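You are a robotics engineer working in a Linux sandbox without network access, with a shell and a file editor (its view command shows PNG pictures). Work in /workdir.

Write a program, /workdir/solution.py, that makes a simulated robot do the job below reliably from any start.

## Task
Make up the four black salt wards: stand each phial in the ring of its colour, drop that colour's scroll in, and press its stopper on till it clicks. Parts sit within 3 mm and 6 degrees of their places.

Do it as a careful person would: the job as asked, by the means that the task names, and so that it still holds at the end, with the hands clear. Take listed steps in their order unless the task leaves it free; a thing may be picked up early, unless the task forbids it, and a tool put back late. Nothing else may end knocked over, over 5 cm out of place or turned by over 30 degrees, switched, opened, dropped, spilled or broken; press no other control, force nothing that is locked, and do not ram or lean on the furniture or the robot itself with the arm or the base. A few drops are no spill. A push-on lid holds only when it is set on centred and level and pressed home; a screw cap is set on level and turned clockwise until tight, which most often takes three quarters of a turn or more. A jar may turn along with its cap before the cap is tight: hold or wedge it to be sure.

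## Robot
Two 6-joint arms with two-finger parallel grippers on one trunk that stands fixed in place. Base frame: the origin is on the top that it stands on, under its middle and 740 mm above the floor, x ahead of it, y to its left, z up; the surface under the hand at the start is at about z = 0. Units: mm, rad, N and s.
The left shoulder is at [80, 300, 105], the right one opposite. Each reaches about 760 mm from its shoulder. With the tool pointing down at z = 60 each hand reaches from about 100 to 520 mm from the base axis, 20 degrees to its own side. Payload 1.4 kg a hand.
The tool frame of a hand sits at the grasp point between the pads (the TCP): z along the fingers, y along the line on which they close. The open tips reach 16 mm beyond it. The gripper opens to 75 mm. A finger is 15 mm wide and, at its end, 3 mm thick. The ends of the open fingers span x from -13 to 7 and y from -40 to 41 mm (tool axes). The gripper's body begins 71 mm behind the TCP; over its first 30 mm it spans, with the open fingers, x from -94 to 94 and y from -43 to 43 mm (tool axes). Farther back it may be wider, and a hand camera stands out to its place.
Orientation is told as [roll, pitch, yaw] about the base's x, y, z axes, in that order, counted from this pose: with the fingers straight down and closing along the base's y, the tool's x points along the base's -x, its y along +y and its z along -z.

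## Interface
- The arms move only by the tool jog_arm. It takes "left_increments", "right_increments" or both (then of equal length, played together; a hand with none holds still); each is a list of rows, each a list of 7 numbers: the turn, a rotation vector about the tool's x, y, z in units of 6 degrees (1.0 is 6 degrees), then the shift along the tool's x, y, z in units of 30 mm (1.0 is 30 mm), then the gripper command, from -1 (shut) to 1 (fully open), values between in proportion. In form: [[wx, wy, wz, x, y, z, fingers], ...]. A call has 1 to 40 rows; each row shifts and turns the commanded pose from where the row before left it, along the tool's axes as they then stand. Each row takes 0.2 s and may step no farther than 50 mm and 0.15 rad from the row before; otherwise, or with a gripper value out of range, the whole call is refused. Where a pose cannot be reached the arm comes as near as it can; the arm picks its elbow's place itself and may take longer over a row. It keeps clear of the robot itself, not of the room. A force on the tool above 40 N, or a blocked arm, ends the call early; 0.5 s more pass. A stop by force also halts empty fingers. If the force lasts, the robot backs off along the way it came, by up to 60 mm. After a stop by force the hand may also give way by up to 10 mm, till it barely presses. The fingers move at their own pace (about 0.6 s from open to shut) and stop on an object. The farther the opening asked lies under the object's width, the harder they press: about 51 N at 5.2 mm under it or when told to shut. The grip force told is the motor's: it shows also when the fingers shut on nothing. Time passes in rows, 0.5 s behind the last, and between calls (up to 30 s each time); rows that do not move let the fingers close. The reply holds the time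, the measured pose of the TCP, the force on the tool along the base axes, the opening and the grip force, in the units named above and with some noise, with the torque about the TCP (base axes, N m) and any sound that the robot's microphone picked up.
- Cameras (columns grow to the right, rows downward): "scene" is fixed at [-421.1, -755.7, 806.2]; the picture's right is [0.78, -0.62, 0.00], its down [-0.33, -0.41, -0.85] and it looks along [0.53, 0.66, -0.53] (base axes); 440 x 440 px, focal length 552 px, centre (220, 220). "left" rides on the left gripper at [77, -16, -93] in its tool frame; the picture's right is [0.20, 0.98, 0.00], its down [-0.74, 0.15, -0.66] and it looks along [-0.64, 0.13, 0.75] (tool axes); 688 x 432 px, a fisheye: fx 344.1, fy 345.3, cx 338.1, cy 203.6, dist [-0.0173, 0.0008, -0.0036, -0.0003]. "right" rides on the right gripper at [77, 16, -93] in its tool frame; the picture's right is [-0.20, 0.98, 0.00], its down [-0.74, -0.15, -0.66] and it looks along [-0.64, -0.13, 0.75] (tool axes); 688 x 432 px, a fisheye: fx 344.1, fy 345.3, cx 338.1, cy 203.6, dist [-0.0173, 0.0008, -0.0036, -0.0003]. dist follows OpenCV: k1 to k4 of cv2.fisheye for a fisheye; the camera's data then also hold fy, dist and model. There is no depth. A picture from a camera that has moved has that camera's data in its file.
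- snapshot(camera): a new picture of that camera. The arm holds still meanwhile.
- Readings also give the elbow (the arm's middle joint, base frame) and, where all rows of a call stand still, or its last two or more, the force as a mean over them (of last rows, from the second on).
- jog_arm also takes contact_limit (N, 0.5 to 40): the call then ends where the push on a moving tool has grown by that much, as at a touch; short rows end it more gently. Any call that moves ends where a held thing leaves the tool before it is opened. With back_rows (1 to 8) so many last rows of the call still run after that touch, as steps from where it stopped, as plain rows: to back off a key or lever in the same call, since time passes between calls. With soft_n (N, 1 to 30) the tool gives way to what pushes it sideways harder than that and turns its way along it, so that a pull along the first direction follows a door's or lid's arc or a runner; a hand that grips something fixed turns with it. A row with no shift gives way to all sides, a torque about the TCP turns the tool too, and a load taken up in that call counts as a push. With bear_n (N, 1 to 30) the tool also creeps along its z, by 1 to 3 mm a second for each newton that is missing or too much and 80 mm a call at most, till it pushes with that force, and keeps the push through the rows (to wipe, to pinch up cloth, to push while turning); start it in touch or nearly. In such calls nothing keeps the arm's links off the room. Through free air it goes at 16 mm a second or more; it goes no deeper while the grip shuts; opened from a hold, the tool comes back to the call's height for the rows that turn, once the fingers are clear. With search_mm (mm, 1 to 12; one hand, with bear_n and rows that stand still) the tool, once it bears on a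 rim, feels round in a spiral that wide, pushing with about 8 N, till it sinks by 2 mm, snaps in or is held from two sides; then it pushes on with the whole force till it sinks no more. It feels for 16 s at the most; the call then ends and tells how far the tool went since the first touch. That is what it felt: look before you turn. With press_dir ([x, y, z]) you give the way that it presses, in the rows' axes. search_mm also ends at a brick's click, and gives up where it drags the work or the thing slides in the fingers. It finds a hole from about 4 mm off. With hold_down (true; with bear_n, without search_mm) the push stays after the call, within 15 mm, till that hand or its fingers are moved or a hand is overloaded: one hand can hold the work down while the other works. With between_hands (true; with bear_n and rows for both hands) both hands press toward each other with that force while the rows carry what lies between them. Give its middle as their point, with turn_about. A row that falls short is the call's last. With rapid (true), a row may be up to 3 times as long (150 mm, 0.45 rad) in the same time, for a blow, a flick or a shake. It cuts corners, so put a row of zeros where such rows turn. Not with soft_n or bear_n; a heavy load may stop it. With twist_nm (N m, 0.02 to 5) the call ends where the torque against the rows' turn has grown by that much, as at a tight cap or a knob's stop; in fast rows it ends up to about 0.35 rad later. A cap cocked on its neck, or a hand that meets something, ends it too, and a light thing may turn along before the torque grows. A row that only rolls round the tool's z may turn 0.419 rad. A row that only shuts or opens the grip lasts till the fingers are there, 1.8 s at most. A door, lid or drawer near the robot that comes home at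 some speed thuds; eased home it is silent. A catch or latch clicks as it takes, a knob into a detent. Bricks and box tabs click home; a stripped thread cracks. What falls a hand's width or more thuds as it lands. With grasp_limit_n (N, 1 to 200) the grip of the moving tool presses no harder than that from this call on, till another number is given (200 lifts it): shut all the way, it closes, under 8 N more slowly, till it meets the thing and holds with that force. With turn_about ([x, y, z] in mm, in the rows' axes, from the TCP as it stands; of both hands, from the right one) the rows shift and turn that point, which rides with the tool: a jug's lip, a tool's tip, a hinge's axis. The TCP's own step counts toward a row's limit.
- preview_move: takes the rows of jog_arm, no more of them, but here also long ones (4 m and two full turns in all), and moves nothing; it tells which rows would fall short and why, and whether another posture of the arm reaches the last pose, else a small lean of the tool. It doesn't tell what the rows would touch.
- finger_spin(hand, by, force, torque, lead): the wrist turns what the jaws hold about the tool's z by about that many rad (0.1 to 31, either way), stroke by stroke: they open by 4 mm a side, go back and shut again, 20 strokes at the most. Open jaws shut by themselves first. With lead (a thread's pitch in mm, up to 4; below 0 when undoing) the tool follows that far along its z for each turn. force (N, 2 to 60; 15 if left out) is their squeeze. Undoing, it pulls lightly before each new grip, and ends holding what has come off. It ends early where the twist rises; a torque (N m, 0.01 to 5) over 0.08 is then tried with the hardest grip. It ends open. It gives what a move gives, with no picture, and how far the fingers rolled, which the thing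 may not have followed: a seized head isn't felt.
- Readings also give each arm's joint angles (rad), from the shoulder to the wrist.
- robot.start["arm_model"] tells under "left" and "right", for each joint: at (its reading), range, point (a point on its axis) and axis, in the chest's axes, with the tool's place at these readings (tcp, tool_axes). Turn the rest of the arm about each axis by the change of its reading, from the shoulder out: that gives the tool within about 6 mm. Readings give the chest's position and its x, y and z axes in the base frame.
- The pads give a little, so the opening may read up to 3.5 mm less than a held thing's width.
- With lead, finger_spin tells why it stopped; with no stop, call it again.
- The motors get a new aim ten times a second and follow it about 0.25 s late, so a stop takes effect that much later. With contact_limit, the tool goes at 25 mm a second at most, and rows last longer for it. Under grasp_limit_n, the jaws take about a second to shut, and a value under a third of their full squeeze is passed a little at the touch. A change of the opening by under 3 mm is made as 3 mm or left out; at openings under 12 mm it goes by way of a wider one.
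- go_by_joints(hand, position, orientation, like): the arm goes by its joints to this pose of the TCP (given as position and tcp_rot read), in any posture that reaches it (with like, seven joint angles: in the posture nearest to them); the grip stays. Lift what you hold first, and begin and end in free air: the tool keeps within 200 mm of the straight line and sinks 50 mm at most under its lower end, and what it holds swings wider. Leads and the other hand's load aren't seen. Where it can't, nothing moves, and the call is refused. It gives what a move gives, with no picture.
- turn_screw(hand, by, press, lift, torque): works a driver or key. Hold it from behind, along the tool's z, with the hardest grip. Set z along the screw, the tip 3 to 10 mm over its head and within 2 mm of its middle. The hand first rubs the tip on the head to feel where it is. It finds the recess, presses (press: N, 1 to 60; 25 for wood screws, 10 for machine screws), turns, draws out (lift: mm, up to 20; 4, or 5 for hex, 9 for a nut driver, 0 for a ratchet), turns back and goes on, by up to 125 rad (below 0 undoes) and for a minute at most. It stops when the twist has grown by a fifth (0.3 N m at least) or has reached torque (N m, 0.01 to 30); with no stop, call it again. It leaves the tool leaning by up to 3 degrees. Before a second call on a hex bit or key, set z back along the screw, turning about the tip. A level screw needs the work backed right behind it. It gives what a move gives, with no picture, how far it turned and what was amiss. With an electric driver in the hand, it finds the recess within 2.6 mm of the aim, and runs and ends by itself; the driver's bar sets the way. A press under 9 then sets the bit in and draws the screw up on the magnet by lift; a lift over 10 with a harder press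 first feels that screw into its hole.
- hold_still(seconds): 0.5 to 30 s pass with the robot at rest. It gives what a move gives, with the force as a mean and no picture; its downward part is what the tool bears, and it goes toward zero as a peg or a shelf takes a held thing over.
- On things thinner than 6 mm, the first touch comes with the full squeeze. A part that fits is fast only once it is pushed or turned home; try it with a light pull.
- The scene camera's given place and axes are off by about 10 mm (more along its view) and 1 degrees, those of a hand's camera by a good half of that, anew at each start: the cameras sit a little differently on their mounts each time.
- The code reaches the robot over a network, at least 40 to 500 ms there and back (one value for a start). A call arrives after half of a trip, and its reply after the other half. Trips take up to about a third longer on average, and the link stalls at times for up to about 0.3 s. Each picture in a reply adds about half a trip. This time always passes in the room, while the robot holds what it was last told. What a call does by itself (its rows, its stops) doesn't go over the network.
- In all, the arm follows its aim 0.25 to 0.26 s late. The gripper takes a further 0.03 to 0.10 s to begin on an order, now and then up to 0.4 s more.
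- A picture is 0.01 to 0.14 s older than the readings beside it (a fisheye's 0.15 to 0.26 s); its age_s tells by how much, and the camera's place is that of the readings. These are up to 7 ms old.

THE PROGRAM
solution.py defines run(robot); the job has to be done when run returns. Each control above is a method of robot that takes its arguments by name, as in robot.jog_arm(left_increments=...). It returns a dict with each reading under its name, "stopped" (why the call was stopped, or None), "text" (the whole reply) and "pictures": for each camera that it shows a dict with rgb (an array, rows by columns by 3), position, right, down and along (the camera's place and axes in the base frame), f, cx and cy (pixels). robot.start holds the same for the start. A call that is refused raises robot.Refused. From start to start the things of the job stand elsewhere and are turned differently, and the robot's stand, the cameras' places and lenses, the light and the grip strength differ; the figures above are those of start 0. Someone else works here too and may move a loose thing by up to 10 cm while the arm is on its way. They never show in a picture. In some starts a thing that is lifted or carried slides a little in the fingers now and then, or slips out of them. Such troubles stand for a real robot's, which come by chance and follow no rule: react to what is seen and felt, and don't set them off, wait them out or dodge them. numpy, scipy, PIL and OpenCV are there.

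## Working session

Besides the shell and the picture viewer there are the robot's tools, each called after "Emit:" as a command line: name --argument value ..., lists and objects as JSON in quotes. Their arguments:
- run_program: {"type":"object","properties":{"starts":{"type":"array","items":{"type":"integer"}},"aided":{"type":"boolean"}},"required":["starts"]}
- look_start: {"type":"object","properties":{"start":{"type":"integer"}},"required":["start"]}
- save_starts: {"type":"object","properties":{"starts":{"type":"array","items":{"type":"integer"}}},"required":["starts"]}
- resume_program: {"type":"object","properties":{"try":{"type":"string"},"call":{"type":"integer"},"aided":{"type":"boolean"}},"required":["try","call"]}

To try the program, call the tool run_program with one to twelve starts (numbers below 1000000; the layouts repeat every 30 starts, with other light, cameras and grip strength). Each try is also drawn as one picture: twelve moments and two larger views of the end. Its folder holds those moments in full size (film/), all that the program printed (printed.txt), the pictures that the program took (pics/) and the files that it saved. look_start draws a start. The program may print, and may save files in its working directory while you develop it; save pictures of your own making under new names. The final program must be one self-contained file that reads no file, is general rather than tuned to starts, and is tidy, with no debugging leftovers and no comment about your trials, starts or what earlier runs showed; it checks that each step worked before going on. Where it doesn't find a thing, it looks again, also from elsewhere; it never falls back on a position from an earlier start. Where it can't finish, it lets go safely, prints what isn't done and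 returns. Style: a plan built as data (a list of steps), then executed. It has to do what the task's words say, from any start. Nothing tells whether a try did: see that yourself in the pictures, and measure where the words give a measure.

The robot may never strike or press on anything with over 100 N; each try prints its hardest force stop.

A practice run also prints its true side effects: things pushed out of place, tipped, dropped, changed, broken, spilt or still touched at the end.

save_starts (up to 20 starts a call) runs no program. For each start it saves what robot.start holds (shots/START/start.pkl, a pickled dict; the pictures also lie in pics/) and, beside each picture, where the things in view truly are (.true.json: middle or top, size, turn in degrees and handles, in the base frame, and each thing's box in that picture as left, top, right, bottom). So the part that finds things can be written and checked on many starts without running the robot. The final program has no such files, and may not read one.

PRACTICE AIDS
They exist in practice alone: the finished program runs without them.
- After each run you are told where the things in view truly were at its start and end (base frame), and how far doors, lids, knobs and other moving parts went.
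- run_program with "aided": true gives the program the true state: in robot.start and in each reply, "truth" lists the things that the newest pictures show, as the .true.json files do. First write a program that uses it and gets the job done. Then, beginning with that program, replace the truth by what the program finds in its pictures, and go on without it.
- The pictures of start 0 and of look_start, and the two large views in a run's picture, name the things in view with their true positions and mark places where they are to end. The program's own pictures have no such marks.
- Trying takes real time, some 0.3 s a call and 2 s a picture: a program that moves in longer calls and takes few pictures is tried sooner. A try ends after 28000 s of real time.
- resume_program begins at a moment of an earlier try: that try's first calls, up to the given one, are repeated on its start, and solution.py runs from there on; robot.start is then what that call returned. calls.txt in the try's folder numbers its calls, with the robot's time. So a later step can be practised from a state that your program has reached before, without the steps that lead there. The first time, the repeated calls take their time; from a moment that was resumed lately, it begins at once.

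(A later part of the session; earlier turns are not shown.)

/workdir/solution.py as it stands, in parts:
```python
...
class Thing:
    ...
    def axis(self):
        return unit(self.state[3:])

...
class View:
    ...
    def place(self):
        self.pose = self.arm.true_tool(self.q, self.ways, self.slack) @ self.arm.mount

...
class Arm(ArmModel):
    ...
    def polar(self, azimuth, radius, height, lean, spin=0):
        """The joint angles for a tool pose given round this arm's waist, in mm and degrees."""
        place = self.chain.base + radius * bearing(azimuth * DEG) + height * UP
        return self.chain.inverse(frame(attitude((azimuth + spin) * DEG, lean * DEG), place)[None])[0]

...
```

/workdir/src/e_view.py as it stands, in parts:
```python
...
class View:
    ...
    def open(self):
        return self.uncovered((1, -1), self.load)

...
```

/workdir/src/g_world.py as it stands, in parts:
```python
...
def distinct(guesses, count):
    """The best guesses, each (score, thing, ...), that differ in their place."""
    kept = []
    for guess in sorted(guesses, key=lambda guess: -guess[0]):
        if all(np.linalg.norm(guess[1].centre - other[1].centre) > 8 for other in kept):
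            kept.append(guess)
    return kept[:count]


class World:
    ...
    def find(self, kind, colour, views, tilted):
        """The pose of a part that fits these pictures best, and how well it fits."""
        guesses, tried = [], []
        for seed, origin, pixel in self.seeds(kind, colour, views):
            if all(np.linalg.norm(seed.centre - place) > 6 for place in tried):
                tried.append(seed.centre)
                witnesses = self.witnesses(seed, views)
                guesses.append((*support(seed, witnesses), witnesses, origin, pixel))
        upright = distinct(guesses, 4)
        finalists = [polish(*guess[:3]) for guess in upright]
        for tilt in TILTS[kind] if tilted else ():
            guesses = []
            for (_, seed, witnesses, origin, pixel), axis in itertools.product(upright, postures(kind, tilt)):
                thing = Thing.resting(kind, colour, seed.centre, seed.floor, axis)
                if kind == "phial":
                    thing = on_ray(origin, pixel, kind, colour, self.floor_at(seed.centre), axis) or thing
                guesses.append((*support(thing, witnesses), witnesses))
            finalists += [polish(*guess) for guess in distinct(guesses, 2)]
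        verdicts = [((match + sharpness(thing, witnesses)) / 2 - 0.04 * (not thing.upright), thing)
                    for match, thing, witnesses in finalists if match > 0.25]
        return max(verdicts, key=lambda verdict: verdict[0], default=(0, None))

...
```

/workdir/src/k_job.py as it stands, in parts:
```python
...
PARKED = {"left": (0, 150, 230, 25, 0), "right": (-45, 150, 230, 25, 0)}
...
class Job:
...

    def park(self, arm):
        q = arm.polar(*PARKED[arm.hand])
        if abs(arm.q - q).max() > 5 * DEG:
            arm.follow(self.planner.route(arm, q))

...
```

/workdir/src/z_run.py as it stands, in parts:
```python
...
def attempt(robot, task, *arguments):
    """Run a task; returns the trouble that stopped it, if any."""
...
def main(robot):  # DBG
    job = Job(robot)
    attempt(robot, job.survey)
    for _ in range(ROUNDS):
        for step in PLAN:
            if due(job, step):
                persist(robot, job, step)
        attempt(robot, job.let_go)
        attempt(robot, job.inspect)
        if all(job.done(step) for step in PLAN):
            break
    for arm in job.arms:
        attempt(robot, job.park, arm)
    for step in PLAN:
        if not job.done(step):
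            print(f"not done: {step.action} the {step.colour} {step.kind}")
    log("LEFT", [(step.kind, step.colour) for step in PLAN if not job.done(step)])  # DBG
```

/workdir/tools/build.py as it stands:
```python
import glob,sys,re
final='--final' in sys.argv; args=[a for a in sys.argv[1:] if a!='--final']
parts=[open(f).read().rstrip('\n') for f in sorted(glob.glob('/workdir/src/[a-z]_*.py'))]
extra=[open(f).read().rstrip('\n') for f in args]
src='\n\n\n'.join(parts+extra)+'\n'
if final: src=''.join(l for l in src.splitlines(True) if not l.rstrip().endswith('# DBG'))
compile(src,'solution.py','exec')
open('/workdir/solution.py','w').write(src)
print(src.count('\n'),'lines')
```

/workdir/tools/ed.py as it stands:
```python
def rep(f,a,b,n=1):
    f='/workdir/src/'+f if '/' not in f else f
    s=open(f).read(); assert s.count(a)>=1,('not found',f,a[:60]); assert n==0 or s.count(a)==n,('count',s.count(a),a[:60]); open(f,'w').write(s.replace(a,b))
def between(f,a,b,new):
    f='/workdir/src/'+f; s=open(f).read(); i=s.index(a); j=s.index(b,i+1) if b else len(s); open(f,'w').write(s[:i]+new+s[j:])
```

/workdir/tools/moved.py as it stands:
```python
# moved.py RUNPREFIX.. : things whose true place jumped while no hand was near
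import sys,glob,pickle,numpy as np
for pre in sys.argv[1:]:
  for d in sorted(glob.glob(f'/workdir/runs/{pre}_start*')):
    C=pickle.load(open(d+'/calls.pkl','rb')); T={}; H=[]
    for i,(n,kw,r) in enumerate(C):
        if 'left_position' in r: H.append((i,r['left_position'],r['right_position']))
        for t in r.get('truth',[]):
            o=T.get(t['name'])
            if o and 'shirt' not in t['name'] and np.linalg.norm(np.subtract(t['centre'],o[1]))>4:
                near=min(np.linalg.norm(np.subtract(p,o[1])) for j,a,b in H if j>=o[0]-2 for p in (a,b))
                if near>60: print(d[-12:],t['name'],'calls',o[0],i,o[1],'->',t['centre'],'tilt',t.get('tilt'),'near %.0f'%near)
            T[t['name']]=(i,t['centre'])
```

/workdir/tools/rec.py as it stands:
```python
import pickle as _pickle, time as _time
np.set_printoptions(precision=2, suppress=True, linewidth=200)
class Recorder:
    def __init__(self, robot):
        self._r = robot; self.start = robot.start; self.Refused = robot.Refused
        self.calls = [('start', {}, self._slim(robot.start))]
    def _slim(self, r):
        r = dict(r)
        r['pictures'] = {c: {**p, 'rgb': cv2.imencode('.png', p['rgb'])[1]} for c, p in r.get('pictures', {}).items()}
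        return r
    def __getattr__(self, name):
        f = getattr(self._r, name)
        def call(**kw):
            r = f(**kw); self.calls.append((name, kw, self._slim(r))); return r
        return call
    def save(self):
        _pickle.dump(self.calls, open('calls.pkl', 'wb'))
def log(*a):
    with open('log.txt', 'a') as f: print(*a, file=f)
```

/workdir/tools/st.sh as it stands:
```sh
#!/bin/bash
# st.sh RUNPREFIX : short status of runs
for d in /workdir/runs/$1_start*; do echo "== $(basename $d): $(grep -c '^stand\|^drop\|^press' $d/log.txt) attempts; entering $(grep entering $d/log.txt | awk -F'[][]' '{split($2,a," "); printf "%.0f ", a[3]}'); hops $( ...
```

Emit:
run_program --starts '[5,12,18,17]' --aided true

```text
start 5: the program ran to its end; ended at 727 s after 363 calls; force stops 0; side effects: none; picture: runs/016_start5/film.png
truly, at the start (base frame, mm): soapstone holder middle [360.0, 72.0, 16.0], turned 50.0 degrees; green phial middle [373.0, 473.0, 54.0], turned -84.0 degrees; green scroll middle [418.0, -275.0, 18.0], turned -179.0 degrees; yellow phial middle [242.0, 459.0, 54.0], turned -84.0 degrees; yellow scroll middle [341.0, -141.0, 36.0], turned 77.0 degrees; red phial middle [448.0, 391.0, 54.0], turned -84.0 degrees; blue phial middle [317.0, 377.0, 54.0], turned -84.0 degrees; blue scroll middle [399.0, -192.0, 36.0], turned -84.0 degrees; green stopper middle [509.0, -124.0, 16.0], turned -101.0 degrees; yellow stopper middle [345.0, -268.0, 12.0], turned -112.0 degrees; red stopper middle [477.0, -271.0, 12.0], turned -54.0 degrees; blue stopper middle [270.0, -201.0, 30.0], turned -99.0 degrees; phial board middle [345.0, 430.0, 9.0], turned -84.0 degrees; stopper board middle [334.0, -146.0, 9.0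], turned -94.0 degrees; purple t-shirt middle [190.0, -490.0, 26.0], its own corners (two of the hem, then the upper outer ends) [[102.0, -443.0, 2.0], [218.0, -561.0, 2.0], [237.0, -539.0, 16.0], [168.0, -416.0, 1.0]], the middle of its top edge [297.0, -554.0, 8.0], 20% lying open; ward set leaflet middle [616.0, 40.0, 133.0], turned -91.0 degrees
truly, at the end (base frame, mm): soapstone holder middle [360.0, 72.0, 16.0], turned 50.0 degrees; green phial middle [308.0, 9.0, 60.0], turned -168.0 degrees; green scroll middle [308.0, 9.0, 80.0], turned -131.0 degrees; yellow phial middle [343.0, 51.0, 60.0], turned -108.0 degrees; yellow scroll middle [342.0, 51.0, 80.0], turned 102.0 degrees; red phial middle [378.0, 92.0, 60.0], turned -126.0 degrees; red scroll middle [378.0, 92.0, 80.0], turned -174.0 degrees; blue phial middle [412.0, 133.0, 60.0], turned -94.0 degrees; blue scroll middle [411.0, 132.0, 80.0], turned -48.0 degrees; yellow stopper middle [343.0, 51.0, 113.0], turned -76.0 degrees; red stopper middle [378.0, 92.0, 113.0], turned -7.0 degrees; blue stopper middle [412.0, 133.0, 113.0], turned -27.0 degrees; purple t-shirt middle [190.0, -490.0, 26.0], its own corners (two of the hem, then the upper outer ends) [[102.0, -443.0, 2.0], [218.0, -561.0, 2.0], [237.0, -539.0, 16.0], [168.0, -416.0, 1.0]], the middle of its top edge [297.0, -554.0, 8.0], 20% lying open; phial board middle [345.0, 430.0, 9.0], turned -84.0 degrees; stopper board middle [334.0, -146.0, 9.0], turned -94.0 degrees; folded purple t-shirt middle [160.0, -777.0, 31.0], turned -89.0 degrees

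start 12: the program ran to its end; ended at 514 s after 321 calls; force stops 0; side effects: none; picture: runs/016_start12/film.png
truly, at the start (base frame, mm): soapstone holder middle [388.0, -162.0, 16.0], turned 83.0 degrees; green phial middle [374.0, 170.0, 54.0], turned -86.0 degrees; green scroll middle [421.0, -506.0, 36.0], turned -34.0 degrees; yellow phial middle [243.0, 162.0, 54.0], turned -86.0 degrees; yellow scroll middle [439.0, -466.0, 36.0], turned -80.0 degrees; red phial middle [446.0, 84.0, 54.0], turned -86.0 degrees; red scroll middle [206.0, -361.0, 18.0], turned -144.0 degrees; blue phial middle [314.0, 76.0, 54.0], turned -86.0 degrees; blue scroll middle [420.0, -349.0, 18.0], turned 135.0 degrees; green stopper middle [395.0, -570.0, 12.0], turned 78.0 degrees; yellow stopper middle [308.0, -364.0, 12.0], turned -56.0 degrees; red stopper middle [460.0, -556.0, 13.0], turned -3.0 degrees; blue stopper middle [196.0, -558.0, 12.0], turned -84.0 degrees; phial board middle [345.0, 128.0, 9.0], turned -86.0 degrees; stopper board middle [360.0, -459.0, 9.0], turned -90.0 degrees; purple t-shirt middle [190.0, -790.0, 26.0], its own corners (two of the hem, then the upper outer ends) [[102.0, -743.0, 2.0], [218.0, -861.0, 2.0], [237.0, -839.0, 16.0], [168.0, -716.0, 1.0]], the middle of its top edge [297.0, -854.0, 8.0], 20% lying open
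truly, at the end (base frame, mm): soapstone holder middle [388.0, -162.0, 16.0], turned 83.0 degrees; green phial middle [379.0, -242.0, 60.0], turned -163.0 degrees; green scroll middle [378.0, -242.0, 80.0], turned -4.0 degrees; yellow phial middle [386.0, -188.0, 60.0], turned -86.0 degrees; yellow scroll middle [387.0, -189.0, 80.0], turned -39.0 degrees; red phial middle [392.0, -135.0, 60.0], turned -116.0 degrees; red scroll middle [392.0, -136.0, 80.0], turned -144.0 degrees; blue phial middle [397.0, -81.0, 60.0], turned -86.0 degrees; blue scroll middle [398.0, -80.0, 80.0], turned 177.0 degrees; green stopper middle [379.0, -242.0, 113.0], turned 121.0 degrees; yellow stopper middle [386.0, -188.0, 113.0], turned 52.0 degrees; red stopper middle [392.0, -135.0, 113.0], turned 79.0 degrees; blue stopper middle [397.0, -81.0, 113.0], turned 11.0 degrees; stopper board middle [360.0, -459.0, 9.0], turned -90.0 degrees; phial board middle [345.0, 128.0, 9.0], turned -86.0 degrees; purple t-shirt middle [190.0, -790.0, 26.0], its own corners (two of the hem, then the upper outer ends) [[102.0, -743.0, 2.0], [218.0, -861.0, 2.0], [237.0, -839.0, 16.0], [168.0, -716.0, 1.0]], the middle of its top edge [297.0, -854.0, 8.0], 20% lying open

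start 18: the program ran to its end; ended at 605 s after 351 calls; force stops 0; side effects: none; picture: runs/016_start18/film.png
truly, at the start (base frame, mm): soapstone holder middle [329.0, 61.0, 16.0], turned -26.0 degrees; green phial middle [392.0, 431.0, 54.0], turned -90.0 degrees; green scroll middle [482.0, -265.0, 36.0], turned -116.0 degrees; yellow phial middle [260.0, 431.0, 54.0], turned -90.0 degrees; yellow scroll middle [396.0, -316.0, 8.0], turned -6.0 degrees; red phial middle [458.0, 341.0, 54.0], turned -90.0 degrees; red scroll middle [302.0, -133.0, 36.0], turned -23.0 degrees; blue phial middle [326.0, 341.0, 54.0], turned -90.0 degrees; blue scroll middle [494.0, -200.0, 36.0], turned 135.0 degrees; green stopper middle [557.0, -350.0, 12.0], turned -107.0 degrees; yellow stopper middle [399.0, -113.0, 13.0], turned -12.0 degrees; red stopper middle [452.0, -153.0, 30.0], turned 171.0 degrees; blue stopper middle [195.0, -180.0, 12.0], turned 17.0 degrees; stopper board middle [427.0, -219.0, 9.0], turned -96.0 degrees; phial board middle [360.0, 391.0, 9.0], turned -90.0 degrees; ward set leaflet middle [617.0, 116.0, 133.0], turned -90.0 degrees
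truly, at the end (base frame, mm): soapstone holder middle [329.0, 62.0, 16.0], turned -26.0 degrees; green phial middle [257.0, 98.0, 60.0], turned -161.0 degrees; green scroll middle [258.0, 99.0, 80.0], turned -56.0 degrees; yellow phial middle [305.0, 74.0, 60.0], turned -174.0 degrees; yellow scroll middle [307.0, 74.0, 80.0], turned 82.0 degrees; red phial middle [353.0, 49.0, 60.0], turned -132.0 degrees; red scroll middle [352.0, 50.0, 80.0], turned -5.0 degrees; blue phial middle [402.0, 25.0, 60.0], turned -132.0 degrees; blue scroll middle [402.0, 25.0, 80.0], turned 166.0 degrees; green stopper middle [257.0, 98.0, 113.0], turned 165.0 degrees; yellow stopper middle [305.0, 74.0, 113.0], turned -7.0 degrees; red stopper middle [353.0, 49.0, 113.0], turned -153.0 degrees; blue stopper middle [402.0, 25.0, 113.0], turned 48.0 degrees; purple t-shirt middle [190.0, -490.0, 26.0], its own corners (two of the hem, then the upper outer ends) [[102.0, -443.0, 2.0], [218.0, -561.0, 2.0], [237.0, -539.0, 16.0], [168.0, -416.0, 1.0]], the middle of its top edge [297.0, -554.0, 8.0], 20% lying open; phial board middle [360.0, 391.0, 9.0], turned -90.0 degrees; stopper board middle [427.0, -219.0, 9.0], turned -96.0 degrees
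setback: the green stopper has shifted
setback: the green stopper has shifted

start 17: the program ran to its end; ended at 667 s after 314 calls; force stops 0; side effects: none; picture: runs/016_start17/film.png
truly, at the start (base frame, mm): soapstone holder middle [328.0, -29.0, 16.0], turned -164.0 degrees; green phial middle [342.0, 231.0, 54.0], turned -90.0 degrees; green scroll middle [272.0, -475.0, 8.0], turned -7.0 degrees; yellow phial middle [210.0, 231.0, 54.0], turned -90.0 degrees; yellow scroll middle [306.0, -389.0, 36.0], turned 108.0 degrees; red phial middle [408.0, 141.0, 54.0], turned -90.0 degrees; red scroll middle [228.0, -244.0, 18.0], turned -41.0 degrees; blue phial middle [276.0, 141.0, 54.0], turned -90.0 degrees; blue scroll middle [265.0, -375.0, 36.0], turned -103.0 degrees; green stopper middle [333.0, -287.0, 13.0], turned 28.0 degrees; yellow stopper middle [405.0, -290.0, 13.0], turned 175.0 degrees; red stopper middle [232.0, -466.0, 12.0], turned 7.0 degrees; blue stopper middle [121.0, -450.0, 12.0], turned 116.0 degrees; phial board middle [310.0, 191.0, 9.0], turned -90.0 degrees; stopper board middle [296.0, -380.0, 9.0], turned -97.0 degrees; ward set leaflet middle [577.0, -86.0, 133.0], turned -89.0 degrees
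truly, at the end (base frame, mm): soapstone holder middle [328.0, -29.0, 16.0], turned -164.0 degrees; green phial middle [406.0, -7.0, 60.0], turned -120.0 degrees; green scroll middle [406.0, -6.0, 80.0], turned 170.0 degrees; yellow phial middle [354.0, -22.0, 60.0], turned -41.0 degrees; red phial middle [302.0, -37.0, 60.0], turned -120.0 degrees; red scroll middle [302.0, -37.0, 80.0], turned -53.0 degrees; blue phial middle [250.0, -52.0, 60.0], turned -120.0 degrees; blue scroll middle [250.0, -52.0, 80.0], turned -25.0 degrees; green stopper middle [406.0, -7.0, 113.0], turned 14.0 degrees; yellow stopper middle [354.0, -22.0, 113.0], turned 177.0 degrees; red stopper middle [302.0, -37.0, 113.0], turned 140.0 degrees; blue stopper middle [250.0, -52.0, 113.0], turned -70.0 degrees; stopper board middle [296.0, -380.0, 9.0], turned -97.0 degrees; phial board middle [310.0, 191.0, 9.0], turned -90.0 degrees; purple t-shirt middle [140.0, -690.0, 26.0], its own corners (two of the hem, then the upper outer ends) [[52.0, -643.0, 2.0], [168.0, -761.0, 2.0], [187.0, -739.0, 16.0], [118.0, -616.0, 1.0]], the middle of its top edge [247.0, -754.0, 8.0], 20% lying open
```

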